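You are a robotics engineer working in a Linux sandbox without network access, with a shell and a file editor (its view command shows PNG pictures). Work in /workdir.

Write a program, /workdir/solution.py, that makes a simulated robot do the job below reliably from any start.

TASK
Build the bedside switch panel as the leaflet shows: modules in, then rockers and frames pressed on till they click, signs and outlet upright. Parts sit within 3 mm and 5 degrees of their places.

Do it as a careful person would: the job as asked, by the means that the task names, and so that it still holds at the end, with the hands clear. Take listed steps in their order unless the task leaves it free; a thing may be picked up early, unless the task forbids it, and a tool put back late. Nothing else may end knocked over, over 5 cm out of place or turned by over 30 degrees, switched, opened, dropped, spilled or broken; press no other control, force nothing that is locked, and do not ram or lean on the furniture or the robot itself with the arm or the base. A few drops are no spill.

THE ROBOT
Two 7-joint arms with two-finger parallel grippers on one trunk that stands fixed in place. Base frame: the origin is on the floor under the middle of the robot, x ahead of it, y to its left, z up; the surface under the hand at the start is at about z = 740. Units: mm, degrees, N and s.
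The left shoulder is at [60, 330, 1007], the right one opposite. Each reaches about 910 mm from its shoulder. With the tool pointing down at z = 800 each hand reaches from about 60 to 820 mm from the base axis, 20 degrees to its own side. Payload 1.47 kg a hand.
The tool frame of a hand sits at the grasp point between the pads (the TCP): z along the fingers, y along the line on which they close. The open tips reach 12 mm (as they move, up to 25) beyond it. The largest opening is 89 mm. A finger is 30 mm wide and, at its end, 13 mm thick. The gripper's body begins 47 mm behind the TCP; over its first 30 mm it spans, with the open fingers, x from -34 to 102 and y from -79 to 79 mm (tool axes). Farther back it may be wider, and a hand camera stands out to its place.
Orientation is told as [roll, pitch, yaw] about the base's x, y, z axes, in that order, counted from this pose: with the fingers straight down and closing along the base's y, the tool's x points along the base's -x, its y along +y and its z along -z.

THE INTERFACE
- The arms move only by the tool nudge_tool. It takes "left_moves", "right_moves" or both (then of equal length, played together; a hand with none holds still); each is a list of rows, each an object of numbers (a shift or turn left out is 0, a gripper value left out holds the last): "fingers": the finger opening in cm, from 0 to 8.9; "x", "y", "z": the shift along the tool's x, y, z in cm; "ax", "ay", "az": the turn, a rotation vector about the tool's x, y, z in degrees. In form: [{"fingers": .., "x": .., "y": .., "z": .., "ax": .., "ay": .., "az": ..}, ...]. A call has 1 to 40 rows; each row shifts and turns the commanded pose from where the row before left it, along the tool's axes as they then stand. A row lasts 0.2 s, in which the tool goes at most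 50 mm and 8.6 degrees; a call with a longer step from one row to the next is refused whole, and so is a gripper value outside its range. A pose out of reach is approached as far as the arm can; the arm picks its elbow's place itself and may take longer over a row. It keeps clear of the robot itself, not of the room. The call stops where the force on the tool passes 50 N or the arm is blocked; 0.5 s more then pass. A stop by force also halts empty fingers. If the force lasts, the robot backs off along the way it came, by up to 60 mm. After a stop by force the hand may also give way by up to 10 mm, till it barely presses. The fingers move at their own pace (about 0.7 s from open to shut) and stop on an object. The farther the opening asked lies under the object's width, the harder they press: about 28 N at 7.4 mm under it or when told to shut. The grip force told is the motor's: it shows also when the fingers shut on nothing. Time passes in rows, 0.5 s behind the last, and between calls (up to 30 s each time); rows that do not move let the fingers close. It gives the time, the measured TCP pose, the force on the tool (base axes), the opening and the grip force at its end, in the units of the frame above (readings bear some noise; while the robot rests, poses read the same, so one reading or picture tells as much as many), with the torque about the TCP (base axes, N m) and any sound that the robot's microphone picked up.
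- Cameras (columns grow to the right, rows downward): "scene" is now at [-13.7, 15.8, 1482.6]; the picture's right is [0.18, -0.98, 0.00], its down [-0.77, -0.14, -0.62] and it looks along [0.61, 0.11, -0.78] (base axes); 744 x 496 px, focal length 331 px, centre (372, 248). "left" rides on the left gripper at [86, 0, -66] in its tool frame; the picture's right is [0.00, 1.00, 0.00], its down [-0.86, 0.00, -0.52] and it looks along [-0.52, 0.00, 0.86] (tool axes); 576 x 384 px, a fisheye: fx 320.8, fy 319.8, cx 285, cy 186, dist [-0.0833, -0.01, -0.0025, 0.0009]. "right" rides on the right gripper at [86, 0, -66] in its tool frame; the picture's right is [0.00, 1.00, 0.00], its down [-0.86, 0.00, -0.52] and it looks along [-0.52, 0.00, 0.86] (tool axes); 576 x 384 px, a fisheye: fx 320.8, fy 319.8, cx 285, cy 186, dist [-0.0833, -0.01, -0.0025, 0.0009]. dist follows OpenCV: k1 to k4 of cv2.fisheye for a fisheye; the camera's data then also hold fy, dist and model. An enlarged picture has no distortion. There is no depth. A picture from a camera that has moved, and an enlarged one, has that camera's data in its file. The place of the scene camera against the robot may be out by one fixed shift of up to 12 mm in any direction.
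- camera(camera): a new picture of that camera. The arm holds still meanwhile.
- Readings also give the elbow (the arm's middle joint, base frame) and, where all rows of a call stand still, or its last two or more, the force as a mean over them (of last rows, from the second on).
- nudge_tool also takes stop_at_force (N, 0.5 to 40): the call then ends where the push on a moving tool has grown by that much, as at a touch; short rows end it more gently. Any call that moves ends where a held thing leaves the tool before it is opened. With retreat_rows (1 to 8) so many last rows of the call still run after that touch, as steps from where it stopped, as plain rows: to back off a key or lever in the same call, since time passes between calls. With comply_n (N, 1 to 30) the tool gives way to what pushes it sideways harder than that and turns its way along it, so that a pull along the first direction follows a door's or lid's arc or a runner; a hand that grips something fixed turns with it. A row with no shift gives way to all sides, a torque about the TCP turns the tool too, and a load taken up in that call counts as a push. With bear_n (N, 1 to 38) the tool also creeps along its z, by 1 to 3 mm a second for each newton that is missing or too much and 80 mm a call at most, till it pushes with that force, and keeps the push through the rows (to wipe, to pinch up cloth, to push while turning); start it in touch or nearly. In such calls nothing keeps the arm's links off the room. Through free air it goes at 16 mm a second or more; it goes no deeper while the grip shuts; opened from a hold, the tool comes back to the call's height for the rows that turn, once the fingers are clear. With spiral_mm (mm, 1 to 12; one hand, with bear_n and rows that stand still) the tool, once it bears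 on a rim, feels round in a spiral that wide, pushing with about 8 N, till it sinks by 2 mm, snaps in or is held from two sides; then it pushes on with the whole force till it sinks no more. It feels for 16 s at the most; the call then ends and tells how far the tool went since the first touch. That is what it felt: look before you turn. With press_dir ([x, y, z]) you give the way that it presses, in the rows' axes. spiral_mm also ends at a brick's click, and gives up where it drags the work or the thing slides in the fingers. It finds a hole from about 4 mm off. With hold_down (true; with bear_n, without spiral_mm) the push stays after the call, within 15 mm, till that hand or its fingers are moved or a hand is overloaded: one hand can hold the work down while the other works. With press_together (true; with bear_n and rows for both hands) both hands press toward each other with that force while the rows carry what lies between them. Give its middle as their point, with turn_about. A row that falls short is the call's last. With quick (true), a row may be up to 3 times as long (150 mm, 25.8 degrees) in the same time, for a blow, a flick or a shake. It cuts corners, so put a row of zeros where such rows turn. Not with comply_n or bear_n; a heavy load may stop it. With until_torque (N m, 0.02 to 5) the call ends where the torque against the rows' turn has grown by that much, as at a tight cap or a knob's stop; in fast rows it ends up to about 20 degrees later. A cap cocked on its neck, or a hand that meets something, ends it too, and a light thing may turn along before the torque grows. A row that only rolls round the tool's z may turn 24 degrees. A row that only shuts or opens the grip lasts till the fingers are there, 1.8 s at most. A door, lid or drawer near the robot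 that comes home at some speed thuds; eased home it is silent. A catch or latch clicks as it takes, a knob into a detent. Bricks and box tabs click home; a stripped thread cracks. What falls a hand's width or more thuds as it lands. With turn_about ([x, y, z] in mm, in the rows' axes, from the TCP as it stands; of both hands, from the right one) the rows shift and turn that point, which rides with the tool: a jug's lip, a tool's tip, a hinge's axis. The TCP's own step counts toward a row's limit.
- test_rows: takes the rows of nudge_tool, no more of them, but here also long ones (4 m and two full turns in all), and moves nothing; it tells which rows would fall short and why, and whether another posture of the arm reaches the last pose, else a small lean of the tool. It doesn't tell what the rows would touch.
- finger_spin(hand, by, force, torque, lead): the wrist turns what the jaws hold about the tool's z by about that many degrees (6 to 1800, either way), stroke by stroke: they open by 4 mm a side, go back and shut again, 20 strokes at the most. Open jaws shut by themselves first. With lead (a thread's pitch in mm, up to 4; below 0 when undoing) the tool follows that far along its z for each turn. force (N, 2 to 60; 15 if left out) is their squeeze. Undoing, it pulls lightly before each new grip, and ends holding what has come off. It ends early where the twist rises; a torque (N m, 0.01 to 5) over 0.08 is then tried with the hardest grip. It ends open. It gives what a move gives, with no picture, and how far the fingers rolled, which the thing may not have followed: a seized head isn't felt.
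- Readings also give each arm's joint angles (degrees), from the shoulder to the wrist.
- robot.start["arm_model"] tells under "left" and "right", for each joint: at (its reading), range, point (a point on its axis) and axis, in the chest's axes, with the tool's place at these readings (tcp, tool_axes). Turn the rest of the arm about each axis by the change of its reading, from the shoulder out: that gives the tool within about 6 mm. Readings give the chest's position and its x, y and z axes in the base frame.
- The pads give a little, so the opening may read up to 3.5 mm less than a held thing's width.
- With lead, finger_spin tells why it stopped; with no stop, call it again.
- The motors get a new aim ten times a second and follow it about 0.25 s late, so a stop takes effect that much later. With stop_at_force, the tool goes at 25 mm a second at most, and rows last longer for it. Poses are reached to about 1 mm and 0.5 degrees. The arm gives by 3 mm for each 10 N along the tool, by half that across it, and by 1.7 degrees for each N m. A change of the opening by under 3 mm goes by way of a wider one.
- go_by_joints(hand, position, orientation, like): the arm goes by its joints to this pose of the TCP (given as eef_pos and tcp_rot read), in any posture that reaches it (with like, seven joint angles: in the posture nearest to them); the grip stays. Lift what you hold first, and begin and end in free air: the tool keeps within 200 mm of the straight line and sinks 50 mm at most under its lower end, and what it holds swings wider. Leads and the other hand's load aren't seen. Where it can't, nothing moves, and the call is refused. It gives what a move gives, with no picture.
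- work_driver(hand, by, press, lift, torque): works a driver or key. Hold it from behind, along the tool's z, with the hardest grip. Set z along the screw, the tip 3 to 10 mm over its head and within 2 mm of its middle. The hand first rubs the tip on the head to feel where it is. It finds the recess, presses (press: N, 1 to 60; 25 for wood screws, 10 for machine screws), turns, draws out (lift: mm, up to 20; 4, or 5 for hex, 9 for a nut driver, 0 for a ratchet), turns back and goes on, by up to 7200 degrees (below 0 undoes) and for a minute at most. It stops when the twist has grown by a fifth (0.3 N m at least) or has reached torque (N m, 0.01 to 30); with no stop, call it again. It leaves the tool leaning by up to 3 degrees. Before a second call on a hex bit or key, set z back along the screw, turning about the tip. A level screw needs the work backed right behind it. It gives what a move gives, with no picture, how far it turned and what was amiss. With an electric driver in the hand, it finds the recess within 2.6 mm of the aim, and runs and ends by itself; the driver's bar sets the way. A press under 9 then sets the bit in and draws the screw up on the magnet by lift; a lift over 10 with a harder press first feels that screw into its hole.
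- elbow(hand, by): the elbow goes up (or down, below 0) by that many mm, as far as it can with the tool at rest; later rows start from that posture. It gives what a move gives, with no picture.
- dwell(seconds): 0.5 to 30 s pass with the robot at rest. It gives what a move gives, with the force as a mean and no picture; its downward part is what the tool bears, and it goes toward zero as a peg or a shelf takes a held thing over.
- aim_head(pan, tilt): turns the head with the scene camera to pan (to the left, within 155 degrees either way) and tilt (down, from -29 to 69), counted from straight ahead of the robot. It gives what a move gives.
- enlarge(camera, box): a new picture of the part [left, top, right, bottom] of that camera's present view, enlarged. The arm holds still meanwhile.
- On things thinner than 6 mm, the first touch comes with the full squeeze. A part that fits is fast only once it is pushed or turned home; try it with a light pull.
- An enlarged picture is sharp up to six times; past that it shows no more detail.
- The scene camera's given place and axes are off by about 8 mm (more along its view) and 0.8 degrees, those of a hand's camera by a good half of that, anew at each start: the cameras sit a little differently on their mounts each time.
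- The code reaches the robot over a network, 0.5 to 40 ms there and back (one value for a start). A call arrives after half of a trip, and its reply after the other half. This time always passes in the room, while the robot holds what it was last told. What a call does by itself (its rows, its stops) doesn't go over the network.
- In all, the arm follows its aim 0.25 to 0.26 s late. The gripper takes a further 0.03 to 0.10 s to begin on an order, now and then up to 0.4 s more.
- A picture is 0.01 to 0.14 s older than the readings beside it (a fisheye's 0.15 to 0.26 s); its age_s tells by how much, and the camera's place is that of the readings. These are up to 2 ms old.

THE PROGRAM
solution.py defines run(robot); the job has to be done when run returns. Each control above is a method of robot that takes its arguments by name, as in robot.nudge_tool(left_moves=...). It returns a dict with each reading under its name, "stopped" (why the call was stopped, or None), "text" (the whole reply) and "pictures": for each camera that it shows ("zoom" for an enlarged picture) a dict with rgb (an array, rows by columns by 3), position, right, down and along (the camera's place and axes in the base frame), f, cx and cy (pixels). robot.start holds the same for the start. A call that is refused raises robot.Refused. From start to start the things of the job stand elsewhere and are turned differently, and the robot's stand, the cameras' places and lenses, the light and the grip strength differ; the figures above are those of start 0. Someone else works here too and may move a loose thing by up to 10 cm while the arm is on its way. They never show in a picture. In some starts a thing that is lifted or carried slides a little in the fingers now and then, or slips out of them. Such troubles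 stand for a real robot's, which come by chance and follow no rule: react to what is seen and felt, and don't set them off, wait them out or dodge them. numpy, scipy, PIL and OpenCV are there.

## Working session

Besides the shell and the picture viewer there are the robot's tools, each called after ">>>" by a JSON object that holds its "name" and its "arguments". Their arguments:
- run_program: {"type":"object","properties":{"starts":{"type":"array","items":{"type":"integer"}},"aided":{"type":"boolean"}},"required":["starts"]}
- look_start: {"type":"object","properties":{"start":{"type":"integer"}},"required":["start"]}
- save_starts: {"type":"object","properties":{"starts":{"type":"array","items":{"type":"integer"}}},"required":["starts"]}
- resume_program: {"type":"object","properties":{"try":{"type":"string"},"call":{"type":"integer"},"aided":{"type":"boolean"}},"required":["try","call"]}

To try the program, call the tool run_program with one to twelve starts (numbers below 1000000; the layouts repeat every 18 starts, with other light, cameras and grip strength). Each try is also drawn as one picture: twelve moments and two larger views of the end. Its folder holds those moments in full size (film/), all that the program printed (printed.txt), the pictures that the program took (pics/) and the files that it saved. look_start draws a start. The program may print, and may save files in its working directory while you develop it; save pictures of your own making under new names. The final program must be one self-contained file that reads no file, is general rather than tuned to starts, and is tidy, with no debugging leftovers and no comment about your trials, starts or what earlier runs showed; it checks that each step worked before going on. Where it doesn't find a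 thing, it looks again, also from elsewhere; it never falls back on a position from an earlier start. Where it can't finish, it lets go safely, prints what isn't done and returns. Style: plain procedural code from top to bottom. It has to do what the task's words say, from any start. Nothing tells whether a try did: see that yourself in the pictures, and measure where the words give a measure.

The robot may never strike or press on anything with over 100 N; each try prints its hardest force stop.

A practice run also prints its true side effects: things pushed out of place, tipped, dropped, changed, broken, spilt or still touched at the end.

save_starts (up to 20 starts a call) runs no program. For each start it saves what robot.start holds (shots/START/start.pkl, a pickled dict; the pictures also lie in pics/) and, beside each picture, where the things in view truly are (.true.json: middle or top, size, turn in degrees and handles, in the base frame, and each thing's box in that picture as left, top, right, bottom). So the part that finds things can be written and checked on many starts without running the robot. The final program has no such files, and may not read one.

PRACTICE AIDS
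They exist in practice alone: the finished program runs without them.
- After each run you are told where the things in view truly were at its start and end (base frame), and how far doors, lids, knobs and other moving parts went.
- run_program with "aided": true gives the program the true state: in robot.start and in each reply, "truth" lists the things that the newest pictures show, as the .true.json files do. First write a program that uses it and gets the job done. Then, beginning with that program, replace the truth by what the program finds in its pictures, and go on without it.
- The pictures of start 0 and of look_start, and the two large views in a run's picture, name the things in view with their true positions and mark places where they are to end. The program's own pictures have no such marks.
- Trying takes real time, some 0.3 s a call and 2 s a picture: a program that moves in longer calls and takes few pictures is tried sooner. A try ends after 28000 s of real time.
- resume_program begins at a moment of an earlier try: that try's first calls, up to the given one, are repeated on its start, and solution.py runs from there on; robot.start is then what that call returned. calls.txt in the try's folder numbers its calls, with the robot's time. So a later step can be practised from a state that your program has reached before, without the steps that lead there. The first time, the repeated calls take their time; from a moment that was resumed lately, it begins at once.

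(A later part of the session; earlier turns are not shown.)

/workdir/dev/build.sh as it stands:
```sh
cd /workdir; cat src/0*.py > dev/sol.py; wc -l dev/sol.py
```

```bash
cd /workdir; cat src/05*.py src/06*.py
```

```text
# ---------------------------------------------------------------- the arms

SHOULDERS = {"left": np.array([60.0, 330, 1007]), "right": np.array([60.0, -330, 1007])}
SIDES = {"left": 1, "right": -1}
TOOL_DOWN = np.diag([-1.0, 1.0, -1.0])
WIDEST = 89.0
SQUEEZE = 7.5


def fingertip(opening):
    """How far the fingers reach beyond the TCP."""
    return float(np.interp(opening, (0, 20, 35, 50, 62, 75, 89), (24.5, 25.5, 24.8, 23, 20.7, 17.3, 12.3)))


def finger_blocks(narrow, wide):
    """The room that the fingers take at all openings between two."""
    end, middle, stroke = fingertip(narrow), (narrow + wide) / 4, (wide - narrow) / 2
    return np.array([one for side in (-1, 1) for one in (
        block(30, 13 + stroke, end - 42, end, 0, side * (middle + 6.5)),
        block(40, 26 + stroke, -60, end - 38, 0, side * (middle + 19)))])


def call(job, control, **arguments):
    reply = getattr(job.robot, control)(**arguments)
    job.readings.update(reply)
    job.clicks += "snap" in reply["text"] or "click" in reply["text"]
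    return reply


def tool(job, hand):
    """The measured pose of a tool, corrected by what is known of that arm's error."""
    axes = Rotation.from_euler("xyz", job.readings[hand + "_tcp_rot"], degrees=True).as_matrix()
    return job.bias[hand] @ pose(job.readings[hand + "_eef_pos"], axes @ TOOL_DOWN)


def opening_of(job, hand):
    return job.readings[hand + "_opening"]


def posture(hand, at):
    """A tool's swing away from straight down, and its roll: at 0 its camera is on the side away from the shoulder."""
    axis = np.cross(-Z, at[:3, 2])
    swing = axis / (length(axis) + 1e-9) * angle_between(-Z, at[:3, 2])
    return swing, wrapped(bearing(turn(-swing) @ at[:3, 0]) - bearing(at[:3, 3] - SHOULDERS[hand]))


def tool_pose(hand, place, roll, swing=(0, 0, 0)):
    return pose(place, turn(swing) @ turn(Z * (roll + bearing(place - SHOULDERS[hand]) + 180)) @ TOOL_DOWN)


def path(hand, start, end, step):
    """Poses along a straight line, short enough for rows; the wrist turns the way that keeps it off its stops."""
    (first_swing, first_roll), (last_swing, last_roll) = posture(hand, start), posture(hand, end)
    way = end[:3, 3] - start[:3, 3]
    count = max(1, math.ceil(length(way) / step))
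    while True:
        poses = [tool_pose(hand, start[:3, 3] + share * way, first_roll + share * (last_roll - first_roll),
                           first_swing + share * (last_swing - first_swing)) for share in np.linspace(0, 1, count + 1)]
        largest = max(length(turn_vector(inverse(one) @ other)) for one, other in zip(poses, poses[1:]))
        if largest <= 8.4:
            return poses[1:]
        count = math.ceil(count * largest / 8.3)


def rows_along(poses):
    steps = [inverse(one) @ other for one, other in zip(poses, poses[1:])]
    return [dict(zip(("x", "y", "z", "ax", "ay", "az"), np.r_[step[:3, 3] / 10, turn_vector(step)].tolist()))
            for step in steps]


def glide(job, hand, *targets, step=45.0, opening=None, **options):
    """Takes a tool along straight lines through the targets. Gives the reply of the last call."""
    poses = [job.aim[hand]]
    for target in targets:
        poses += path(hand, poses[-1], target, step)
    rows = rows_along(poses)
    if opening is not None:
        rows[0]["fingers"] = min(opening, WIDEST) / 10
    for first in range(0, len(rows), 40):
        reply = call(job, "nudge_tool", **{hand + "_moves": rows[first:first + 40]}, **options)
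        if reply["stopped"] or "out of reach" in reply["text"]:
            job.aim[hand] = tool(job, hand)
            return reply
    job.aim[hand] = targets[-1]
    return reply


def go_by_joints(job, hand, target, like):
    own = inverse(job.bias[hand]) @ target
    angles = Rotation.from_matrix(own[:3, :3] @ TOOL_DOWN).as_euler("xyz", degrees=True)
    reply = call(job, "go_by_joints", hand=hand, position=own[:3, 3].tolist(), orientation=angles.tolist(), like=like)
    job.aim[hand] = tool(job, hand) if reply["stopped"] else target


def settle(job, hand, target, within):
    """The last few millimetres to a pose in free air; by its joints the arm gets there more exactly."""
    for _ in range(3):
        try:
            go_by_joints(job, hand, target, job.readings[hand + "_joint angles"])
        except job.robot.Refused:
            glide(job, hand, target, step=5)
        if length((tool(job, hand) - target)[:2, 3]) < within:
            return


def set_fingers(job, hand, opening):
    call(job, "nudge_tool", **{hand + "_moves": [{"fingers": min(opening, WIDEST) / 10}]})


def bear(job, hand, force, rows=3, **options):
    """Pushes along the fingers with a force."""
    reply = call(job, "nudge_tool", **{hand + "_moves": [{}] * rows}, bear_n=force, **options)
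    job.aim[hand] = tool(job, hand)
    return reply


def rest_pose(hand):
    return pose((200, 620 * SIDES[hand], 1060), turn(Z * -110 * SIDES[hand]) @ TOOL_DOWN)


def go_to_rest(job, hand):
    """Takes an arm from free air to its own side, out of the head camera's view, with its elbow up."""
    target = rest_pose(hand)
    heading = bearing(target[:3, 3] - SHOULDERS[hand])
    go_by_joints(job, hand, target, [-SIDES[hand] * heading, -30, 0, 140, 0, 80, -posture(hand, target)[1]])


# ---------------------------------------------------------------- looking

HAND_CAMERA = pose((86, 0, -66), np.array([[0, -0.856, -0.517], [1, 0, 0], [0, -0.517, 0.856]]))
CLOSE_QUALITY = 0.4
MAT_SHADE = 0.45


def hand_view(job, hand, spot, span=280):
    """An enlarged view from a hand, so many of its camera's pixels wide, as near about a spot as can be."""
    call(job, "dwell", seconds=0.5)
    camera = job.robot.start["pictures"][hand]
    ray = moved(inverse(tool(job, hand) @ HAND_CAMERA), spot)
    angle = math.radians(angle_between(ray, Z))
    radius = camera["f"] * angle * (1 + camera["dist"][0] * angle ** 2)
    middle = ray[:2] / (length(ray[:2]) + 1e-9) * radius + [camera["cx"], camera["cy"]]
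    corner = np.clip(middle - span / 2, 0, np.array(camera["rgb"].shape[1::-1]) - span).astype(int)
    view = view_of(call(job, "enlarge", camera=hand, box=np.r_[corner, corner + span].tolist())["pictures"]["zoom"])
    view.eye, view.white = job.bias[hand] @ view.eye @ job.mount[hand], job.white[hand]
    opening = opening_of(job, hand) + 3
    view.screens = [(tool(job, hand), finger_blocks(opening, opening))]
    return view


def head_view(job):
    """A sharp view of the table, put together from enlarged tiles."""
    whole = view_of(call(job, "camera", camera="scene")["pictures"]["scene"])
    size = np.array(whole.image.shape[1::-1])
    scope = project(whole, np.array([[170, -480, 740], [170, 560, 740], [880, -560, 740], [880, 660, 740], [1000, 0, 1030]]))
    low, high, tile = np.maximum(scope.min(0), 0), np.minimum(scope.max(0), size), size * whole.f / 1300
    lefts, tops = (np.linspace(low[k], high[k] - tile[k], math.ceil((high[k] - low[k]) / tile[k])) for k in (0, 1))
    boxes = [[int(left), int(top), int(left + tile[0]), int(top + tile[1])] for top in tops for left in lefts]
    view = stitched(whole, [view_of(call(job, "enlarge", camera="scene", box=box)["pictures"]["zoom"]) for box in boxes])
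    view.eye, view.white = view.eye @ job.mount["scene"], job.white["scene"]
    return view


def rail_colour(view, panel):
    """The colour of the panel's rails, which are a neutral grey."""
    points = np.array([(x + step, y, 0) for x in BAYS for step in range(-30, 31, 10) for y in (-32, 32)])
    points = points[in_sight(view, PANEL, panel, points)]
    return np.nanmedian(sample(view.image, project(view, moved(panel, points))[None])[0], 0)


def levelled(at, height):
    return pose((at[0, 3], at[1, 3], height), turn(Z * bearing(at[:3, 0])))


def sight_panel(view, guess):
    """The panel's pose in a hand's view, from a guess that may be some centimetres off."""
    maps = evidence(from_above(view, guess[:3, 3], (170, 280)))
    at = sweep(maps, PANEL, [guess @ pose(axes=turn(Z * yaw)) for yaw in np.arange(-6, 6.1, 1.5)], 36)[0][1]
    for radii in ((6, 4, 3, 2), (1.5, 1, 0.7)):
        at = fit(PANEL, at, [view], radii, (6, 6, 10, 1, 1, 3))
    return at


def calibrate(job, hand):
    """Finds from four views of the panel how a hand's camera sits. Gives the panel's pose as that arm reads it."""
    marks = corners(block(120, 90, 0, 0, -60 * SIDES[hand]))[::2]
    guess, sightings, whites = job.panel, [], []
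    for roll, tilt in ((90, 0), (0, 35), (0, -12), (-90, 0)):
        spot = moved(guess, marks.mean(0))
        camera = tool_pose(hand, spot, roll) @ pose(axes=turn(Y * tilt)) @ pose((0, 0, -110))
        glide(job, hand, camera, opening=WIDEST)
        view = hand_view(job, hand, spot, 320)
        at = sight_panel(view, guess)
        if agreement(view, PANEL, at, 1.0) > 0.6:
            guess = levelled(at, at[2, 3])
            sightings.append((view.eye, moved(inverse(view.eye) @ at, marks)))
            whites.append(rail_colour(view, at))
    if len(sightings) < 3:
        return None

    def misses(values):
        mount, panel = pose(values[:3], turn(values[3:6])), guess @ pose(values[6:9], turn(Z * values[9]))
        apart = [moved(eye @ mount, seen) - moved(panel, marks) for eye, seen in sightings]
        return np.r_[np.ravel(apart) / 1.4, values[:3] / 3, values[3:6] / 0.3]

    values = least_squares(misses, np.zeros(10)).x
    job.mount[hand] = job.mount[hand] @ pose(values[:3], turn(values[3:6]))
    job.white[hand] = np.median(whites, 0)
    print(hand, len(sightings), values.round(2), np.abs(misses(values)[:-6]).reshape(-1, 12).max(1).round(2) * 1.4)  # DEBUG
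    return guess @ pose(values[6:9], turn(Z * values[9]))


def panel_from_afar(view):
    """The panel's pose in a view of the head, or None."""
    at, score = rough_panel(view)
    for radii in ((8, 6, 4, 3), (2, 1.5, 1)):
        at = fit(PANEL, at, [view], radii, (10, 10, 12, 1, 1, 4))
    return at if score > 500 else None


def find_mat(view, panel):
    guess = panel @ pose((0, 82, MAT_TOP - PANEL_TOP))
    maps = evidence(from_above(view, guess[:3, 3], (330, 560)))
    at = sweep(maps, MAT, [guess @ pose(axes=turn(Z * yaw)) for yaw in np.arange(-12, 12.1, 0.5)], 110)[0][1]
    return fit(MAT, at, [view], (3, 2, 1.5), (4, 4, 0.01, 0.01, 0.01, 1))


def assembly(job):
    """The panel with what is in it, as a thing to look for; the parts have some play and count for less."""
    pieces = [(PANEL, np.zeros(3), 1)] + [(SHAPES[seat.kind], seat.at[:3, 3], 0.3) for seat in job.done]
    return Record(points=np.concatenate([one.points + place for one, place, _ in pieces]),
                  ways=np.concatenate([one.ways for one, _, _ in pieces]),
                  shares=np.concatenate([one.shares * weight for one, _, weight in pieces]),
                  blocks=np.concatenate([one.blocks + place for one, place, _ in pieces]))


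def sight_seat(job, view, seat):
    """A seat's pose by a hand's view of the panel around it, or None if the panel is not there."""
    thing, anchor = assembly(job), pose(seat.at[:3, 3] * X)
    best, most = None, 0.45
    for shift in ((0, 0), (4, 0), (-4, 0), (0, 4), (0, -4)):
        at = fit(thing, job.panel @ pose((*shift, 0)), [view], (4, 3, 2, 1.2, 0.8, 0.5), (4, 4, 2, 0.3, 0.3, 1), anchor)
        share = agreement(view, thing, at, 0.7)
        if share > most:
            best, most = at, share
        if most > 0.7:
            break
    job.note = most  # DEBUG
    if best is None:
        return None
    place = best @ seat.at
    place = levelled(place, place[2, 3])
    job.panel = levelled(place @ inverse(seat.at), PANEL_TOP)
    return place


def sight_held(view, thing, guess):
    """The pose of a part between the fingers, where it may have slid or lie the other way round; or None."""
    middle = pose(thing.middle)
    maps = evidence(from_above(view, moved(guess, thing.middle), 85))
    best, most = None, 0.3
    for spin in (0, 180) if thing.family in ("rocker", "outlet") else (0,):
        poses = [guess @ middle @ pose(axes=turn(Y * tip) @ turn(Z * spin)) @ inverse(middle) for tip in range(-30, 31, 10)]
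        for start in [poses[3]] + [at for _, at in sweep(maps, thing, poses, 14)[:2]]:
            at = fit(thing, start, [view], (3, 2, 1.2, 0.8, 0.5), (3, 1.5, 2, 0.7, 3, 0.7), middle)
            quality = worth(maps, thing, at)[1] - angle_between(at[:3, 2], guess[:3, 2]) / 200
            if quality > most + 0.02:
                best, most = at, quality
    view.note = most  # DEBUG
    return best


def known_things(job, but=None):
    return [(job.panel, [PANEL_BODY])] + seated(job) + [(part.at, SHAPES[part.kind].hull) for part in job.loose if part is not but]


def missing_kinds(job):
    kinds = [seat.kind for step in LEAFLET_STEPS for seat in step if not is_done(job, seat)]
    for part in job.loose:
        like = [kind for kind in kinds if kind == part.kind] or [
            kind for kind in kinds if SHAPES[kind].family == SHAPES[part.kind].family]
        if like:
            kinds.remove(like[0])
    return kinds


def is_done(job, seat):
    return any(one is seat for one in job.done)


def look_alikes(job, part):
    """The kinds, of those still to be put in, for which a part may have been taken from afar or from behind."""
    family, due = SHAPES[part.kind].family, {seat.kind for step in LEAFLET_STEPS for seat in step if not is_done(job, seat)}
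    return [kind for kind in SHAPES if kind in due and kind != part.kind and SHAPES[kind].family == family]


def inspect(job, hand, part):
    """Measures a part, and its neighbours, from close by. Tells whether it is there."""
    spot = moved(part.at, SHAPES[part.kind].middle)
    view = hand_view(job, hand, spot, 340 if part.fallen else 280)
    fingers = view.screens
    for other in sorted(job.loose, key=lambda one: one is part):
        place = moved(other.at, SHAPES[other.kind].middle)
        pixel = project(view, place)
        if other is not part and not other.sure and length(place - spot) < 100 and 50 < pixel.min() and pixel.max() < 500:
            view.screens = fingers + known_things(job, other)
            found = locate(job, [other.kind], view, place, 10, [other.at])
            if found.quality > CLOSE_QUALITY:
                other.at, other.sure = found.at, True
    view.screens = fingers + known_things(job, part)
    if part.fallen or on_panel(job, part):
        view.screens = fingers + [(at, hull) for at, hull in view.screens[1:] if hull is SHAPES[part.kind].hull]
    twins = look_alikes(job, part)
    tries = [([part.kind] + (twins if "module" in part.kind else []), 14, False), ([part.kind] + twins, 14, True),
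             ([part.kind], 80, True)]
    for kinds, reach, fallen in tries[2 * part.fallen:]:
        found = locate(job, kinds, view, spot, reach, [part.at], fallen)
        if found.quality > CLOSE_QUALITY:
            part.kind, part.at, part.sure, part.fallen = found.kind, found.at, True, False
            return True
    return False


def loose_part(found):
    return Record(kind=found.kind, at=found.at, sure=False, fallen=False, failures=[])


def take_stock(job, view, fallen):
    """Adds the missing parts that a wide view shows to those that are known."""
    points = moved(job.mat, np.array(list(itertools.product(range(-370, 371, 20), range(-140, 141, 20), [0]))))
    shade = np.nanmedian(np.r_[sample(view.image, project(view, points)[None])[0, :, 1], view.white[1] - MAT_SHADE])
    view.white = view.white + shade + MAT_SHADE - view.white[1]
    view.screens += known_things(job)
    job.loose += [loose_part(found) for found in survey(job, view, missing_kinds(job), fallen)]
```

```bash
cd /workdir; cat src/07*.py
```

```text
# ---------------------------------------------------------------- planning grips

PALM = np.array([block(72, 162, -77, -44), block(38, 40, -86, -44, 86), block(120, 112, -200, -85, -8),
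                 block(130, 130, -310, -200)])
TABLE_BODY = block(4000, 4000, 0, TABLE_TOP)
TILTS = (-28, -14, 0, 14, 28, 42, 55)


def gaps(poses, blocks, things):
    """For each pose of the blocks, how far they keep from the things; below 0 they overlap."""
    result = np.full(len(poses), np.inf)
    middles, halves = blocks.mean(1), np.ptp(blocks, axis=1) / 2
    for at, others in things:
        others = np.asarray(others)
        relative = inverse(at) @ poses
        own = relative[:, :3, :3].transpose(0, 2, 1)
        crossed = np.cross(np.eye(3)[:, None], own[:, None]).reshape(-1, 9, 3) + 1e-7
        normals = np.concatenate([np.broadcast_to(np.eye(3), own.shape), own, crossed / length(crossed)[..., None]], 1)
        normals = normals.transpose(0, 2, 1)
        apart = ((middles @ own + relative[:, None, :3, 3]) @ normals)[:, :, None] - (others.mean(1) @ normals)[:, None]
        spans = (halves @ np.abs(own @ normals))[:, :, None] + (np.ptp(others, axis=1) / 2 @ np.abs(normals))[:, None]
        result = np.minimum(result, (np.abs(apart) - spans).max(3).min((1, 2)))
    return result


def seated(job):
    return [(job.panel @ seat.at, SHAPES[seat.kind].hull) for seat in job.done]


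def surroundings(job, part):
    """What a hand has to keep off while it handles a part, and spots on the mat with the room around them."""
    others = [(other.at, SHAPES[other.kind].hull) for other in job.loose if other is not part] + job.blocked
    scene = Record(things=others + [(job.leaflet, [LEAFLET_BODY + [[-3, 0, 0], [3, 3, 3]]])],
                   panel=[(job.panel, [PANEL_BODY])] + seated(job),
                   floors=[(np.eye(4), [TABLE_BODY]), (job.mat, [MAT_BODY + [[-2, -2, 0], [2, 2, 0]]])], stands={})
    grid = moved(job.mat, np.array(list(itertools.product(range(-348, 349, 12), range(-120, 121, 12), [2]))))
    room = gaps(np.array([pose(spot) for spot in grid]), block(0, 0, 0, 0)[None], scene.things + scene.panel)
    chosen = []
    for k in np.argsort(length(grid - job.panel[:3, 3]) / 1000 - np.minimum(room, 60)):
        if room[k] > 18 and (length(grid[chosen] - grid[k]) > 35).all():
            chosen.append(k)
    scene.spots, scene.room = grid[chosen], room[chosen]
    return scene


def clearance(scene, poses, width, opening, on_panel=False):
    """For each pose of a hand that closes on a width: how far it keeps from the things, and from the floors."""
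    fingers = finger_blocks(width, opening)
    things, floors = (scene.things, scene.floors + scene.panel) if on_panel else (scene.things + scene.panel, scene.floors)
    middle, spread = poses[:, :3, 3].mean(0), np.ptp(poses[:, :2, 3], axis=0).max()

    def near(reach):
        return [(at, blocks) for at, blocks in things if length(at[:2, 3] - middle[:2]) < reach + spread + np.abs(blocks).max()]

    return (np.minimum(gaps(poses, fingers, near(110)), gaps(poses, PALM, near(230) + floors)),
            gaps(poses, fingers, floors))


def reach_left(hand, poses):
    """For each tool pose, how much farther the arm could stretch; below 0 it or its wrist cannot get there."""
    fingers, outward = poses[:, :3, 2], (poses[:, :3, 3] - SHOULDERS[hand]) * [1, 1, 0]
    distance = length(outward)
    outward = outward / distance[:, None]
    lean_out, lean_aside = (fingers * outward).sum(1), np.cross(outward, fingers)[:, 2]
    back = fingers * lean_out[:, None] - outward
    wrist = poses[:, :3, 3] - 247 * fingers + 76 * back / length(back)[:, None] - SHOULDERS[hand]
    stretch = np.maximum(length(wrist), length(wrist + Z * 85))
    rolled = (poses[:, :3, 0] * outward).sum(1) < -0.85 * length(poses[:, :2, 0])
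    awkward = rolled | (np.abs(lean_aside) > np.where(lean_out > 0.4, 0.35, 0.55)) | (lean_out < -0.55)
    return np.where(awkward, -1, np.minimum(643 - stretch, distance - 170 - 300 * np.maximum(lean_out, 0)))


def ease(job, hand, poses):
    """How comfortable tool poses are for an arm; minus infinity for those that it cannot take."""
    left = reach_left(hand, poses)
    return np.where(left > 0, ramp(left, 0, 60) + 0.5 * (hand == job.hand), -np.inf)


def twist(job, hand, poses):
    """A toll on turning a hand far from how it stands."""
    return 0.4 * (1 - poses[:, :3, 0] @ job.aim[hand][:3, 0])


def on_panel(job, part):
    return bool(inside(job.panel, PANEL_BODY, moved(part.at, SHAPES[part.kind].middle)))


def straight_plans(job, scene, part, seat, margin):
    """Ways to take a part by its ends, square, and carry it straight to its seat; the best first."""
    thing = SHAPES[part.kind]
    if angle_between(part.at[:3, 2], Z) > 20:
        return []
    handle = thing.handles[0][0]
    width = np.ptp(handle[:, 1])
    choices = np.array(list(itertools.product((0,) if seat.offset else (0, -3, 3), (1.4, 2.9), (0, 180))))
    grips = np.array([pose((seat.offset + shift, 0, handle[0, 2] + rise + fingertip(width)), turn(Z * roll) @ TOOL_DOWN)
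                      for shift, rise, roll in choices])
    ends = job.panel @ seat.at @ grips
    found = []
    for spin, play in itertools.product((0, 180) if thing.family in ("module", "frame") else (0,), (12, 7)):
        at, opening = part.at @ pose(axes=turn(Z * spin)), min(width + play, WIDEST)
        beside, below = clearance(scene, at @ grips, width, opening, on_panel(job, part))
        merits = 2 * ramp(beside, 0, 5) + play / 10 - np.abs(choices[:, 0]) / 4 - choices[:, 1]
        for hand in SIDES:
            rolls = np.array([[posture(hand, one)[1] for one in poses] for poses in (at @ grips, ends)])
            totals = merits + ease(job, hand, at @ grips) + ease(job, hand, ends) - twist(job, hand, at @ grips)
            totals -= np.abs(rolls[0] - rolls[1]) / 200 + ramp(np.abs(rolls).max(0), 115, 150)
            totals = np.where((beside > margin) & (below > 0.4), totals, -np.inf)
            best = totals.argmax()
            found.append(Record(merit=totals[best], hand=hand, grip=at @ grips[best], held=inverse(grips[best]),
                                width=width, opening=opening, slim=False, end=ends[best], rest=None))
    return best_first(found)


def best_first(plans):
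    return sorted((plan for plan in plans if np.isfinite(plan.merit)), key=lambda plan: -plan.merit)


def upper_side(at):
    """The axis of a part, with its sign, that points up the most."""
    axis = np.abs(at[2, :3]).argmax()
    return np.eye(3)[axis] * np.sign(at[2, axis])


def holds(job, scene, part, margin):
    """Sets of like ways to take hold of a part: for each handle, side and tilt, the tool poses and their merits."""
    thing = SHAPES[part.kind]
    its_floor = [(pose(Z * (lowest(thing, part.at) - TABLE_TOP)), [TABLE_BODY])]
    sideways = (-4, 0, 4) if thing.family == "frame" else range(-14, 15, 2)
    shifts = np.array([(x, 0, z) for x in sideways for z in (-12, -8, -5, -3, -1.2, 3)])
    for (handle, axis), side, skew in itertools.product(thing.handles, (1, -1), (0,) if margin > 2 else (0, -12, 12)):
        across, size = side * part.at[:3, axis], np.ptp(handle, axis=0)
        if abs(across[2]) > 0.68:
            continue
        ahead = np.cross(across, -Z) / length(across[:2])
        upright = pose(moved(part.at, handle.mean(0)), np.array([ahead, across, np.cross(ahead, across)]).T @ turn(X * skew))
        counts = np.where(np.arange(3) == axis, 1, np.ceil(size)).astype(int)
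        face = moved(part.at, handle[0] + (np.indices(counts).reshape(3, -1).T + 0.5) / counts * size)
        face += across * size[axis] / 2 * np.sign(across @ upright[:3, 2]) * -1
        bottom = moved(inverse(upright), face)[:, 2].max() + 0.5
        width, opening = size[axis], min(size[axis] + 10, WIDEST)
        for tilt in TILTS:
            poses = np.tile(upright @ pose(axes=turn(Y * tilt)), (len(shifts), 1, 1))
            tips = moved(upright, shifts + Z * (bottom - 15 * abs(math.sin(math.radians(tilt)))))
            poses[:, :3, 3] = tips - poses[0, :3, 2] * fingertip(width)
            local = (face - tips[:, None]) @ poses[0, :3, :3]
            areas = ((np.abs(local[..., 0]) < 15) & (np.abs(local[..., 2] + 17) < 17)).mean(1) * size.prod() / width
            use = (areas > 30) & (np.maximum(*(reach_left(hand, poses) for hand in SIDES)) > 0)
            if not use.any():
                continue
            poses, areas = poses[use], areas[use]
            beside, below = clearance(scene, poses, width, opening, on_panel(job, part))
            below = np.minimum(below, gaps(poses, finger_blocks(width, width), its_floor))
            merits = 3 * np.sqrt(ramp(areas, 20, 140)) + 2 * ramp(beside, 0, 6) + ramp(below, 0, 5)
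            merits -= np.abs(shifts[use, 0]) / 30 + steepness(tilt) + (opening - width < 6) + abs(across[2]) + abs(skew) / 12
            use = (beside > margin) & (below > 0.8)
            if use.any():
                yield Record(poses=poses[use], merits=merits[use], areas=areas[use], width=width, opening=opening)


def steepness(tilt):
    return max(tilt, -2 * tilt) ** 2 / 3000


def set_downs(thing, held, up):
    """Tilts of the tool at which a held part, when let go, settles with a side up; each with a toll."""
    toward = held[:3, :3] @ up
    if abs(toward[1]) > 0.3:
        return []
    exact = math.degrees(math.atan2(toward[0], -toward[2]))
    size = np.ptp(thing.corners, axis=0)
    tipping = math.degrees(math.atan2(np.abs(np.cross(held[1, :3], up)) @ size - 2.6, np.abs(up) @ size))
    tilts = [(exact + share * tipping, 2 * abs(share)) for share in (0, -0.3, 0.3, -0.55, 0.55)]
    return [(tilt, toll + steepness(tilt)) for tilt, toll in tilts if TILTS[0] - 2 < tilt < TILTS[-1] + 2]


def hang(thing, helds, width, tilt):
    """For each hold, with the tool at a tilt: how far the part hangs under the TCP, and under the fingers."""
    tilted = pose(axes=TOOL_DOWN @ turn(Y * tilt))
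    rows = (tilted @ helds)[..., 2, :]
    bottom = (rows[..., :3] @ thing.corners.T).min(-1) + rows[..., 3]
    return -bottom, moved(tilted, corners(finger_blocks(width, width)))[:, 2].min() - bottom


def regrips(job, scene, part, margin, shift):
    """Ways to take a part and set it down more nearly face up or, if a shift will do, just elsewhere; best first."""
    thing, now = SHAPES[part.kind], upper_side(part.at)
    ups = [up for up in np.concatenate([np.eye(3), -np.eye(3)]) if up @ Z > now @ Z or shift and up @ now > 0]
    found = []
    for hold in holds(job, scene, part, margin) if ups else ():
        helds = np.linalg.inv(hold.poses) @ part.at
        for up, hand in itertools.product(ups, SIDES):
            for tilt, toll in set_downs(thing, helds[0], up):
                free = hang(thing, helds, hold.width, tilt)[1]
                merits = hold.merits + ramp(free, -2, 4) + ease(job, hand, hold.poses) - twist(job, hand, hold.poses)
                merits = np.where(free > -2, merits, -np.inf)
                best = merits.argmax()
                found.append(Record(merit=merits[best] - toll + 10 * (up @ Z), hand=hand, grip=hold.poses[best],
                                    held=helds[best], width=hold.width, opening=hold.opening,
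                                    slim=hold.areas[best] < 60, tilt=tilt, up=up))
    return best_first(found)


def put_downs(job, scene, part, seat, plan):
    """The plan of a regrip, completed in turn by each place on the mat where it can end; the best first."""
    thing, hand, goal = SHAPES[part.kind], plan.hand, (job.panel @ seat.at)[:3, 3]
    rolls = np.arange(-135, 136, 15)
    if hand not in scene.stands:
        scene.stands[hand] = np.array([[tool_pose(hand, spot, roll) for roll in rolls] for spot in scene.spots])
    ends = scene.stands[hand] @ pose(axes=turn(Y * plan.tilt))
    ends[..., :3, 3] -= ends[..., :3, :3] @ moved(plan.held, thing.middle)
    under_tcp, under_fingers = hang(thing, plan.held, plan.width, plan.tilt)
    ends[..., 2, 3] = MAT_TOP + under_tcp - min(under_fingers, 0)
    outward = {one: (scene.spots - SHOULDERS[one])[:, :2] for one in SIDES}
    merits = 2 * ramp(scene.room, 20, 60) - (length(scene.spots - part.at[:3, 3]) + length(scene.spots - goal)) / 400
    merits = merits[:, None] + ease(job, hand, ends.reshape(-1, 4, 4)).reshape(-1, len(rolls)) - np.abs(rolls) / 200
    if plan.up @ Z > 0:
        takers = [length(outward[one]) for one in SIDES if length((goal - SHOULDERS[one])[:2]) < 710]
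        merits += 10 * ramp(np.min(takers or [length(outward[hand])], 0), 715, 670)[:, None]
    else:
        leaning = scene.stands[hand][:, len(rolls) // 2] @ pose(Z * -14, turn(Y * TILTS[-1])) @ pose(Z * -24)
        merits += (3 * (gaps(leaning, PALM, scene.things + scene.panel) > 3) + 2 * ramp(length(outward[hand]), 640, 560))[:, None]
        hinges = (ends @ plan.held)[..., :2, 0 if plan.up @ Y else 1]
        merits -= 5 * np.abs((hinges * outward[hand][:, None]).sum(2)) / length(outward[hand])[:, None]
    order = [k for k in np.argsort(-merits.ravel())[:120] if np.isfinite(merits.flat[k])]
    if order:
        ends, merits = ends.reshape(-1, 4, 4)[order], merits.ravel()[order]
        room = np.minimum(clearance(scene, ends, plan.width, plan.opening)[0],
                          gaps(ends @ plan.held, thing.hull, scene.things + scene.panel) - 3)
        for k in np.argsort(-merits - 2 * ramp(room, 4, 14)):
            if room[k] > 4:
                yield Record(**{**vars(plan), "end": ends[k], "rest": come_to_rest(thing, ends[k] @ plan.held, plan.up)})


def come_to_rest(thing, at, up):
    """The pose in which a part ends that is let go on one edge and falls flat, with a side up."""
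    axis = np.cross(at[:3, :3] @ up, Z)
    points = moved(at, thing.corners)
    edge = points[points[:, 2].argmin()]
    fall = turn(axis / (length(axis) + 1e-9) * angle_between(at[:3, :3] @ up, Z))
    rest = pose(edge, fall) @ pose(-edge) @ at
    return shifted(rest, Z * (MAT_TOP - lowest(thing, rest)))


def alike(first, second, distance, angle):
    return length((first - second)[:3, 3]) < distance and length(turn_vector(inverse(first) @ second)) < angle


def detours(job, scene, part, seat, margin, shift):
    """Ways to take a part to a spot on the mat from where it can go on to its seat; the best first."""
    dead_ends = []
    for regrip in regrips(job, scene, part, margin, shift)[:40 if shift else 6]:
        fresh = (plan for plan in put_downs(job, scene, part, seat, regrip)
                 if not any(alike(plan.rest, other, 30, 40) for other in dead_ends))
        for plan in itertools.islice(fresh, 3):
            later = Record(kind=part.kind, at=plan.rest)
            if straight_plans(job, scene, later, seat, 2.5) or any(detours(job, scene, later, seat, 2.5, False)):
                yield plan
                break
            dead_ends.append(plan.rest)
        if len(dead_ends) > (20 if shift else 3):
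            return


def choose_plan(job, part, seat, only_aside=False):
    """The best next step for a part, with as much room around the fingers as can be had; None if there is none."""
    scene = surroundings(job, part)
    for margin in (2.5, 0.5, -1.5):
        straight = [] if only_aside else straight_plans(job, scene, part, seat, margin)
        for plan in itertools.chain(straight, detours(job, scene, part, seat, margin, True)):
            if sum(alike(plan.grip, grip, 8, 12) for grip in part.failures) < 2:
                return plan
    return None
```

```bash
cd /workdir; cat src/08*.py src/09*.py
```

```text
# ---------------------------------------------------------------- handling

CARRY_HEIGHT = 808.0


def overhang(at, load):
    """How far the fingers, or the corners of what they hold, hang under the TCP."""
    return -(np.concatenate([corners(finger_blocks(50, 50)), load]) @ at[2, :3]).min()


def route(job, hand, start, target, load=np.zeros((0, 3))):
    """Poses by which a tool gets to another: up, across over all the parts and clear of the leaflet, and down."""
    height = CARRY_HEIGHT + max(overhang(start, load), overhang(target, load))
    first, last = (shifted(at, Z * max(height - at[2, 3], 0)) for at in (start, target))
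    leaflet, back = [(job.leaflet, [LEAFLET_BODY])], -100 * job.mat[:3, 1]
    wanted = min(gaps(np.array([first, last]), PALM, leaflet).min() - 2, 12)
    for stops in ([], [shifted(first, back)], [shifted(last, back)], [shifted(first, back), shifted(last, back)]):
        way = [first, *stops, last]
        if gaps(np.concatenate([path(hand, *leg, 30) for leg in zip(way, way[1:])]), PALM, leaflet).min() > wanted:
            break
    way = [start, *way, target]
    return [end for begin, end in zip(way, way[1:]) if not alike(begin, end, 0.5, 0.5)] or [target]


def holding(job, hand, width):
    return abs(opening_of(job, hand) - width) < 3.6


def travel(job, hand, target, load=np.zeros((0, 3)), opening=None):
    """Takes a tool to a pose over the parts. Tells whether it got there with what it held."""
    width = opening_of(job, hand)
    for _ in range(3):
        glide(job, hand, *route(job, hand, job.aim[hand], target, load), opening=opening)
        if len(load) and not holding(job, hand, width):
            return False
        if job.aim[hand] is target:
            return True
    return alike(tool(job, hand), target, 12, 4)


def lower(job, hand, target, step=5.0, force=6.0):
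    """Goes down to a pose, or till the tool meets something. Gives the height that is left."""
    glide(job, hand, target, step=step, stop_at_force=force)
    return tool(job, hand)[2, 3] - target[2, 3]


def rise(job, hand, height, step=15.0):
    """Straight up. After a push the aim of the arm lies deeper than the tool, so it may take a second go."""
    goal = tool(job, hand)[2, 3] + height
    for _ in range(3):
        job.aim[hand] = tool(job, hand)
        if goal - job.aim[hand][2, 3] > 4:
            glide(job, hand, shifted(job.aim[hand], Z * (goal - job.aim[hand][2, 3])), step=step)


def rest(job):
    if job.hand:
        travel(job, job.hand, rest_pose(job.hand), opening=WIDEST)
        job.hand = None


def take_over(job, hand):
    if job.hand != hand:
        rest(job)
        job.hand = hand


def within_reach(job, hand, stops):
    """Asks the robot whether an arm can follow a tour through some poses."""
    poses = [job.aim[hand]]
    for stop in stops:
        for target in route(job, hand, poses[-1], stop):
            leg = path(hand, poses[-1], target, 45)
            poses += leg[::-6][::-1]
    return hand + " hand would fall short" not in job.robot.test_rows(**{hand + "_moves": rows_along(poses)[:40]})


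def over_grip(plan):
    """Where a hand waits to look at the part that it is about to take: drawn back, and with its camera not low."""
    tilt = math.degrees(math.asin(plan.grip[2, 0]))
    tips = plan.grip @ pose(Z * 20, turn(Y * -min(tilt, 0)))
    return shifted(tips @ pose(Z * -105), Z * 85 * (1 - math.cos(math.radians(max(tilt, 0)))))


def overlook(job, spot, distance):
    """A hand and a pose for it from which its camera looks down on a spot."""
    choices = [(hand, tool_pose(hand, spot, 0) @ pose(axes=turn(Y * tilt)) @ pose(Z * -distance), tilt)
               for hand in SIDES for tilt in (20, 5, 35)]
    return max(choices, key=lambda one: np.nan_to_num(ease(job, one[0], one[1][None])[0]) - abs(one[2] - 20) / 50
               - length(spot - SHOULDERS[one[0]]) / 1000)[:2]


def take(job, part, plan):
    """Grips a part as planned. Gives its pose in the tool's frame, or None with the hand clear again."""
    hand, grip = plan.hand, plan.grip
    clear = max(CARRY_HEIGHT - 16 - grip[2, 3] + overhang(grip, np.zeros((0, 3))), 18)
    glide(job, hand, shifted(grip, Z * (clear + 8)), opening=plan.opening)
    settle(job, hand, shifted(grip, Z * clear), 1.2)
    if plan.opening - plan.width < 6 and lower(job, hand, shifted(grip, Z * 17)) < 3:
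        settle(job, hand, shifted(grip, Z * 15), 0.5)
    if plan.slim:
        lower(job, hand, shifted(grip, Z * 3))
        lower(job, hand, shifted(grip, Z * -3), 1.0, 4.0)
        glide(job, hand, shifted(job.aim[hand], Z * 1.5))
    else:
        lower(job, hand, grip)
    if tool(job, hand)[2, 3] - grip[2, 3] < 3.5:
        set_fingers(job, hand, plan.width - SQUEEZE)
        if holding(job, hand, plan.width):
            held = inverse(tool(job, hand)) @ grip @ plan.held
            held[1, 3] = plan.held[1, 3]
            return held
        set_fingers(job, hand, plan.opening)
    rise(job, hand, 40)
    part.failures.append(grip)
    return None


def mark_dropped(job, hand, part):
    thing, below = SHAPES[part.kind], moved(tool(job, hand), Z * 20)
    part.at = levelled(pose(below), ground(job, below))
    part.fallen, part.sure = True, False
    print("A", part.kind, "slipped out of the fingers.")


def put_down(job, part, seat, plan):
    """Sets a held part down on the mat, where planned or, if something is in the way, elsewhere."""
    thing, hand = SHAPES[part.kind], plan.hand
    for attempt in range(4):
        arrived = travel(job, hand, shifted(plan.end, Z * 45), moved(plan.held, thing.corners))
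        left = lower(job, hand, shifted(plan.end, Z * 6)) + 6 if arrived else math.inf
        if left < 8:
            lower(job, hand, shifted(plan.end, Z * -6), 2.0, 4.0)
        if not holding(job, hand, plan.width):
            return mark_dropped(job, hand, part)
        if left < 8 or attempt == 3:
            break
        job.blocked.append((plan.rest, thing.hull))
        plan = next(put_downs(job, surroundings(job, part), part, seat, plan), plan)
    set_fingers(job, hand, plan.opening + 4 * (plan.opening < 80))
    part.at, part.sure, part.failures = plan.rest, False, []
    rise(job, hand, 35)


def line_up(job, hand, part, seat, plan):
    """Brings a held part just over its seat by sight. Gives the seat's pose, or None if the part cannot go in so."""
    thing = SHAPES[part.kind]
    for look in range(4):
        at = tool(job, hand) @ plan.held
        view = hand_view(job, hand, moved(at, thing.middle), 340 if thing.family == "frame" else 280)
        at = sight_held(view, thing, tool(job, hand) @ plan.held)
        if at is None:
            return None
        plan.held = inverse(tool(job, hand)) @ at
        view.screens.append((at, thing.hull))
        place = sight_seat(job, view, seat)
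        if place is None:
            job.panel_lost = True
            return None
        fingers = corners(finger_blocks(plan.width, plan.width)[::2])
        tips = moved(inverse(plan.held), fingers[fingers[:, 2] > 0])
        crowded = seat.offset and tips[:, 0].mean() * np.sign(seat.offset) < abs(seat.offset) - 3
        if at[:3, 0] @ place[:3, 0] < 0 or crowded or (thing.family != "rocker" and tips[:, 2].min() + seat.at[2, 3] < -1.5):
            return None
        miss = inverse(place) @ at
        job.miss = miss  # DEBUG
        if length(miss[:2, 3]) < 0.4 + 0.2 * look and miss[2, 3] < seat.guided + 4 and length(turn_vector(miss)) < 1.5:
            break
        settle(job, hand, place @ pose(Z * (seat.guided + 2)) @ inverse(plan.held), 0.35)
    return place


def press_home(job, hand, part, seat, plan, place):
    """Lowers a lined-up part into its seat, feeling for it if need be. Tells whether it got home."""
    must_click, clicks = SHAPES[part.kind].family in ("rocker", "frame"), job.clicks
    home = place @ inverse(plan.held)
    lower(job, hand, shifted(job.aim[hand], Z * (home[2, 3] - 2.5 - tool(job, hand)[2, 3])), 1.5 if must_click else 2.5)
    for force, options in ((8, {"spiral_mm": 2.5}), (14, {})):
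        left = tool(job, hand)[2, 3] - home[2, 3]
        if job.clicks > clicks or left < 2 and not must_click or not holding(job, hand, plan.width):
            break
        if left > 2 or not options:
            bear(job, hand, force, **options)
    return job.clicks > clicks if must_click else tool(job, hand)[2, 3] - home[2, 3] < 2.5


def sits_well(job, hand, seat):
    """Looks whether a module that was let go sits in its seat."""
    thing = SHAPES[seat.kind]
    view = hand_view(job, hand, moved(job.panel @ seat.at, thing.middle + Z * 10))
    fingers, view.screens = view.screens, view.screens + [(job.panel @ seat.at, thing.hull)]
    place = sight_seat(job, view, seat)
    if place is None:
        return False
    view.screens = fingers + [(place @ inverse(seat.at), assembly(job).blocks)]
    at = fit(thing, place, [view], (2, 1.2, 0.8, 0.5), (1, 1, 2, 1, 1, 1), pose(Z * 30))
    job.miss, job.note = inverse(place) @ at, agreement(view, thing, at, 0.7)  # DEBUG
    return alike(at @ pose(Z * 30), place @ pose(Z * 30), 2.2, 4) and agreement(view, thing, at, 0.7) > 0.55


def put_in(job, part, seat, plan):
    """Takes a held part to its seat and puts it in; if that fails, the part is set down on the mat."""
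    thing, hand = SHAPES[part.kind], plan.hand
    over = job.panel @ seat.at @ pose(Z * (seat.guided + 6)) @ inverse(plan.held)
    if travel(job, hand, shifted(over, Z * 10), moved(plan.held, thing.corners)):
        lower(job, hand, over)
        for _ in range(3):
            place = line_up(job, hand, part, seat, plan) if holding(job, hand, plan.width) else None
            if place is None:
                break
            if press_home(job, hand, part, seat, plan, place):
                set_fingers(job, hand, plan.width + 12)
                rise(job, hand, 14, 7)
                rise(job, hand, 32)
                part.at = job.panel @ seat.at
                if thing.family in ("rocker", "frame") or sits_well(job, hand, seat):
                    job.loose = [one for one in job.loose if one is not part]
                    job.done.append(seat)
                return
            rise(job, hand, max(over[2, 3] - tool(job, hand)[2, 3], 6), 4)
            settle(job, hand, over, 1.0)
    if not holding(job, hand, plan.width):
        return mark_dropped(job, hand, part)
    part.failures.append(plan.grip)
    plan.up, plan.tilt = Z, min(set_downs(thing, plan.held, Z) or [(0, 0)], key=lambda one: one[1])[0]
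    back = Record(**{**vars(plan), "end": plan.grip, "rest": part.at})
    put_down(job, part, seat, next(put_downs(job, surroundings(job, part), part, seat, plan), back))


# ---------------------------------------------------------------- the job

def get_bearings(job):
    """Finds the panel, calibrates the cameras on it, and finds the mat, the leaflet and the parts."""
    call(job, "aim_head", pan=5, tilt=55)
    view = head_view(job)
    seen = panel_from_afar(view)
    if seen is None:
        return False
    job.panel = levelled(seen, PANEL_TOP)
    for hand in SIDES:
        own = calibrate(job, hand)
        glide(job, hand, rest_pose(hand))
        if own is None or hand != "left" and not alike(own, job.panel, 14, 1.5):
            return False
        job.panel = levelled(own, PANEL_TOP) if hand == "left" else job.panel
        change = job.panel @ inverse(own)
        job.bias[hand], job.aim[hand] = change @ job.bias[hand], change @ job.aim[hand]
    eye = job.panel @ inverse(seen) @ view.eye
    job.mount["scene"], view.eye = job.mount["scene"] @ inverse(view.eye) @ eye, eye
    view.white = job.white["scene"] = rail_colour(view, job.panel)
    job.mat = find_mat(view, job.panel)
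    job.leaflet = find_leaflet(view, job.mat)[0]
    take_stock(job, view, False)
    return True


def wide_views(job):
    """Views of the table, one after the other: from the head, then from the hands over place after place."""
    rest(job)
    view = head_view(job)
    seen = panel_from_afar(view)
    if seen is not None and (job.panel_lost or not alike(seen, job.panel, 12, 3)):
        job.panel, job.panel_lost = levelled(seen, PANEL_TOP), False
    yield view
    for x, y in ((-130, 170), (-380, 170), (-330, -40), (-80, -40), (80, -40), (330, -40), (380, 170), (130, 170)):
        spot = moved(job.mat, np.array([x, y, 0]))
        hand, target = overlook(job, spot, 230)
        take_over(job, hand)
        if travel(job, hand, target, opening=WIDEST):
            yield hand_view(job, hand, spot, 384)


def candidate(job, seat):
    """The part to fetch for a seat: parts and seats of a kind are paired from left to right."""
    def leftward(at):
        return moved(inverse(job.panel), at[:3, 3])[0]

    parts = sorted((part for part in job.loose if part.kind == seat.kind), key=lambda part: leftward(part.at))
    if not parts:
        return next((part for part in job.loose if seat.kind in look_alikes(job, part) and (
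            part.at[2, 2] < 0.8 and not part.sure or part.at[2, 2] < -0.5)), None)
    before = sum(one.kind == seat.kind and one.at[0, 3] < seat.at[0, 3] and not is_done(job, one)
                 for step in LEAFLET_STEPS for one in step)
    return parts[min(before, len(parts) - 1)]


def find_part(job, seat):
    if candidate(job, seat) is None:
        for view in wide_views(job):
            take_stock(job, view, True)
            if candidate(job, seat) is not None:
                break
    return candidate(job, seat)


def approach(job, part, seat, only_aside=False):
    """Takes a hand over a part, measures it, and gives the plan for it; None if it is gone or cannot be taken."""
    kind = part.kind
    plan = None if part.fallen else choose_plan(job, part, seat, only_aside)
    for look in range(5):
        hand, hover = (plan.hand, over_grip(plan)) if plan else overlook(job, moved(part.at, SHAPES[part.kind].middle), 130)
        take_over(job, hand)
        travel(job, hand, hover, opening=WIDEST)
        if not inspect(job, hand, part):
            job.loose = [one for one in job.loose if one is not part]
            return None
        before, plan = plan, choose_plan(job, part, seat, only_aside)
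        if part.kind != kind or plan is None:
            return None
        if plan.hand == hand and (look > 1 or before and alike(over_grip(plan), hover, 45, 35)):
            if within_reach(job, hand, [plan.grip, plan.end]):
                return plan
            part.failures += [plan.grip] * 2
            plan = choose_plan(job, part, seat, only_aside)
    return None


def make_room(job, part):
    """Moves the nearest neighbour of a part that cannot be taken."""
    for other in sorted(job.loose, key=lambda one: length((one.at - part.at)[:3, 3]))[1:3]:
        seat = next(seat for step in LEAFLET_STEPS for seat in step if seat.kind == other.kind)
        job.blocked.append((pose(part.at[:3, 3]), [block(130, 130, -30, -10)]))
        plan = approach(job, other, seat, True)
        if plan:
            plan.held = take(job, other, plan)
            if plan.held is not None:
                return put_down(job, other, seat, plan)


def fill(job, seat):
    """Fetches a part for a seat and puts it in, by way of the mat where it has to be gripped anew."""
    part = None
    for _ in range(14):
        if job.panel_lost:
            next(wide_views(job))
        if not any(one is part and one.kind == seat.kind for one in job.loose):
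            part = find_part(job, seat)
        if part is None:
            return
        kind, plan = part.kind, approach(job, part, seat)
        if plan:
            plan.held = take(job, part, plan)
            if plan.held is not None:
                (put_in if plan.rest is None and kind == seat.kind else put_down)(job, part, seat, plan)
        elif any(one is part and one.kind == kind for one in job.loose):
            make_room(job, part)
            part.failures = []
        if is_done(job, seat):
            return


def run(robot):
    job = Record(robot=robot, readings=dict(robot.start), clicks=0, hand=None, aim={}, loose=[], done=[], blocked=[],
                 bias={hand: np.eye(4) for hand in SIDES}, mount={name: np.eye(4) for name in (*SIDES, "scene")},
                 white={name: np.zeros(3) for name in (*SIDES, "scene")}, panel_lost=False)
    for hand in SIDES:
        go_to_rest(job, hand)
    if not any(get_bearings(job) for _ in range(3)):
        print("Not done: the panel was not found, so nothing was put in.")
        return
    for step in LEAFLET_STEPS:
        for seat in step + step:
            if not is_done(job, seat):
                fill(job, seat)
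        if not all(is_done(job, seat) for seat in step):
            break
    rest(job)
    left = [seat.kind for step in LEAFLET_STEPS for seat in step if not is_done(job, seat)]
    print("Not done: " + ", ".join(left) + "." if left else "The panel is built.")
```

```bash
cd /workdir; sh dev/build.sh; cat dev/tools.py; cat dev/t6.py
```

```text
1596 dev/sol.py
import sys,glob,pickle,json,time
sys.path.insert(0,'/workdir/dev')
from sol import *
np.set_printoptions(suppress=True,precision=2,linewidth=170)
def scene(s):
    out,_=pickle.load(open(glob.glob(f'/workdir/runs/01[123]_start{s}/scene.pkl')[0],'rb'))
    tiles=out[1:]
    return stitched(view_of(out[0]),[view_of(t) for t in tiles])
def rgb(view,gain=0): return np.nan_to_num(np.exp(view.image+gain)-20).clip(0,255).astype(np.uint8)
def draw(im,view,thing,at,col=(255,0,255),k=1,r=1):
    ok=in_sight(view,thing,at,thing.points)
    for u in project(view,moved(at,thing.points[ok])): cv2.circle(im,tuple(np.round(((u+.5)*k-.5)*16).astype(int).clip(-1e6,1e6).astype(int).tolist()),int(r*16),col,-1,cv2.LINE_AA,4)
def save(name,im): cv2.imwrite('/workdir/pics/'+name,np.ascontiguousarray(im[...,::-1]))
def grid(ims,cols):
    h=max(i.shape[0] for i in ims);w=max(i.shape[1] for i in ims); W=np.zeros((h*((len(ims)+cols-1)//cols),w*cols,3),np.uint8)
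    for k,i in enumerate(ims): W[k//cols*h:k//cols*h+i.shape[0],k%cols*w:k%cols*w+i.shape[1]]=i
    return W
def truth(s):
    out=[]
    for c in ('scene','left','right'):
        for t in json.load(open(f'/workdir/shots/{s%18}/pics/000_{c}.true.json'))['things']:
            if not any(o['name']==t['name'] and o['centre']==t['centre'] for o in out): out.append(t)
    return out
def show(at): return f"{np.round(at[:3,3],1)} yaw {bearing(at[:3,0]):.1f} up {np.round(at[:3,2],2)}"
def aligned(s):
    v=scene(s); P,_=rough_panel(v)
    Q=fit(PANEL,P,[v],(8,6,4,3),(10,10,12,1,1,4)); Q=fit(PANEL,Q,[v],(2,1.5,1),(10,10,12,1,1,4))
    K=pose([Q[0,3],Q[1,3],PANEL_TOP],turn(Z*-90)); v.eye=K@inverse(Q)@v.eye
    return v,K
def lines_shape(lines,counts,blocks=()):
    P=[];W=[];S=[]
    for (a,b),n in zip(lines,counts):
        a=np.array(a,float);b=np.array(b,float)
        P+=[a+(b-a)*(k+.5)/n for k in range(n)];W+=[(b-a)/length(b-a)]*n;S+=[length(b-a)/n]*n
    return Record(points=np.array(P),ways=np.array(W),shares=np.array(S),blocks=np.array(blocks).reshape(-1,2,3),corners=np.zeros((1,3)))
def rect(x0,x1,y0,y1,z): return [[(x0,y0,z),(x1,y0,z)],[(x0,y1,z),(x1,y1,z)],[(x0,y0,z),(x0,y1,z)],[(x1,y0,z),(x1,y1,z)]]
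def fit_dims(fn,d0,cases,radii,sig=3,spacing=4):
    """fn(d)->(lines,blocks); cases=[(view,pose)] with fixed poses"""
    d=np.array(d0,float); counts=[max(1,round(length(np.subtract(b,a))/spacing)) for a,b in fn(d)[0]]
    for r in radii:
        sh=lines_shape(fn(d)[0],counts,fn(d)[1]); obs=[]
        for v,at in cases:
            p,n,w=match_edges(v,sh,at,r); idx=length(p[:,None]-sh.points).argmin(1) if len(p) else np.zeros(0,int); obs.append((idx,n,w))
        def res(e):
            P=lines_shape(fn(e)[0],counts).points
            return np.concatenate([((moved(at,P[i])-v.eye[:3,3])*n).sum(1)*np.sqrt(w/spacing) for (v,at),(i,n,w) in zip(cases,obs)]+[(e-d0)/sig*.2])
        d=least_squares(res,d,loss='cauchy',f_scale=r/3).x
    return d,np.median(np.abs(res(d)))
def prepared(s):
    v=scene(s); v.eye,K=pickle.load(open(f'/tmp/al{s}.pkl','rb'))
    pts=np.array([(x+dx,y,0.) for x in BAYS for y in (-30,30) for dx in (-20,0,20)])
    v.white=np.nanmedian(sample(v.image,project(v,moved(K,pts))[None])[0],0)
    return v,Record(panel=K,mat=K@pose((0,82.4,-28)))
def logged(z): return Record(**{**z,'image':logarithm(z['image'])})
from tools import *
import sol
cv2.setNumThreads(1)
ALL=['wide module']*4+['narrow module']*3+['outlet']+[c+' rocker' for c in 'red green blue orange yellow yellow purple'.split()]+['frame']*4
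def one(s):
    v,job=prepared(s)
    try: job.leaflet=pickle.load(open(f'/tmp/leaf{s}.pkl','rb'))
    except Exception: job.leaflet=find_leaflet(v,job.mat)[0]; pickle.dump(job.leaflet,open(f'/tmp/leaf{s}.pkl','wb'))
    v.screens=[(job.panel,[PANEL_BODY])]
    sol.TRACE.clear(); t=time.time(); F=survey(job,v,ALL); t=time.time()-t
    pickle.dump((F,job),open(f'/tmp/found{s}.pkl','wb'))
    T=truth(s); C=np.array([moved(p.at,SHAPES[p.kind].middle) for p in F]); TC=np.array([x['centre'] for x in T])
    D=TC[:,None]-C[None]; j=length(D).argmin(1); off=np.median(D[np.arange(len(T)),j],0)*[1,1,0]; D=D-off; j=length(D).argmin(1)
    msg=[]; ims=[]; v.screens=[]
    for i,x in enumerate(T):
        p=F[j[i]]; e=D[i,j[i]]; tilt=angle_between(p.at[:3,2],Z); w=SHAPES[p.kind].handles[0][0][1,0]*2
        if length(e)>3.5 or abs(tilt-x['tilt'])>8 or abs(w-x['size'][0])>2:
            c=TC[i]-off; a=from_above(v,c,45,2.5); im=rgb(a); lab='none'
            near=[q for _,_,_,q in sol.TRACE if hasattr(q,'at') and length(moved(q.at,SHAPES[q.kind].middle)-c)<30]
            if near:
                q=max(near,key=lambda q:q.worth); draw(im,a,SHAPES[q.kind],q.at,r=.7); lab=f'{q.kind[:8]} q{q.quality:.2f} t{angle_between(q.at[:3,2],Z):.0f}'
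            im=np.ascontiguousarray(np.rot90(im)); cv2.putText(im,f"{s} {x['name'][:6]} t{x['tilt']} e{length(e):.0f}",(2,12),0,.45,(0,255,255),1); cv2.putText(im,lab,(2,220),0,.45,(0,255,255),1); ims.append(im)
    rej=[round(float(p.quality),2) for k,_,_,p in sol.TRACE if not any(p is f for f in F)]
    a=from_above(v,job.mat[:3,3]+Z*10,(235,490),1); im=rgb(a)
    for p in F: draw(im,a,SHAPES[p.kind],p.at,r=.6)
    save(f'f{s}.png',np.rot90(im))
    return f"{s}:n={len(F)} {t:.0f}s q{min(p.quality for p in F):.2f} rej{len(rej)} {max(rej,default=0)} bad{len(ims)}",ims
if __name__=='__main__':
    from multiprocessing import Pool
    S=list(map(int,sys.argv[1:])) or list(range(18))+[18,23,30]
    R=list(Pool(2).imap(one,S)); print(' | '.join(r for r,_ in R)); ims=sum([i for _,i in R],[])
    if ims: save('m.png',grid(ims,8))
```

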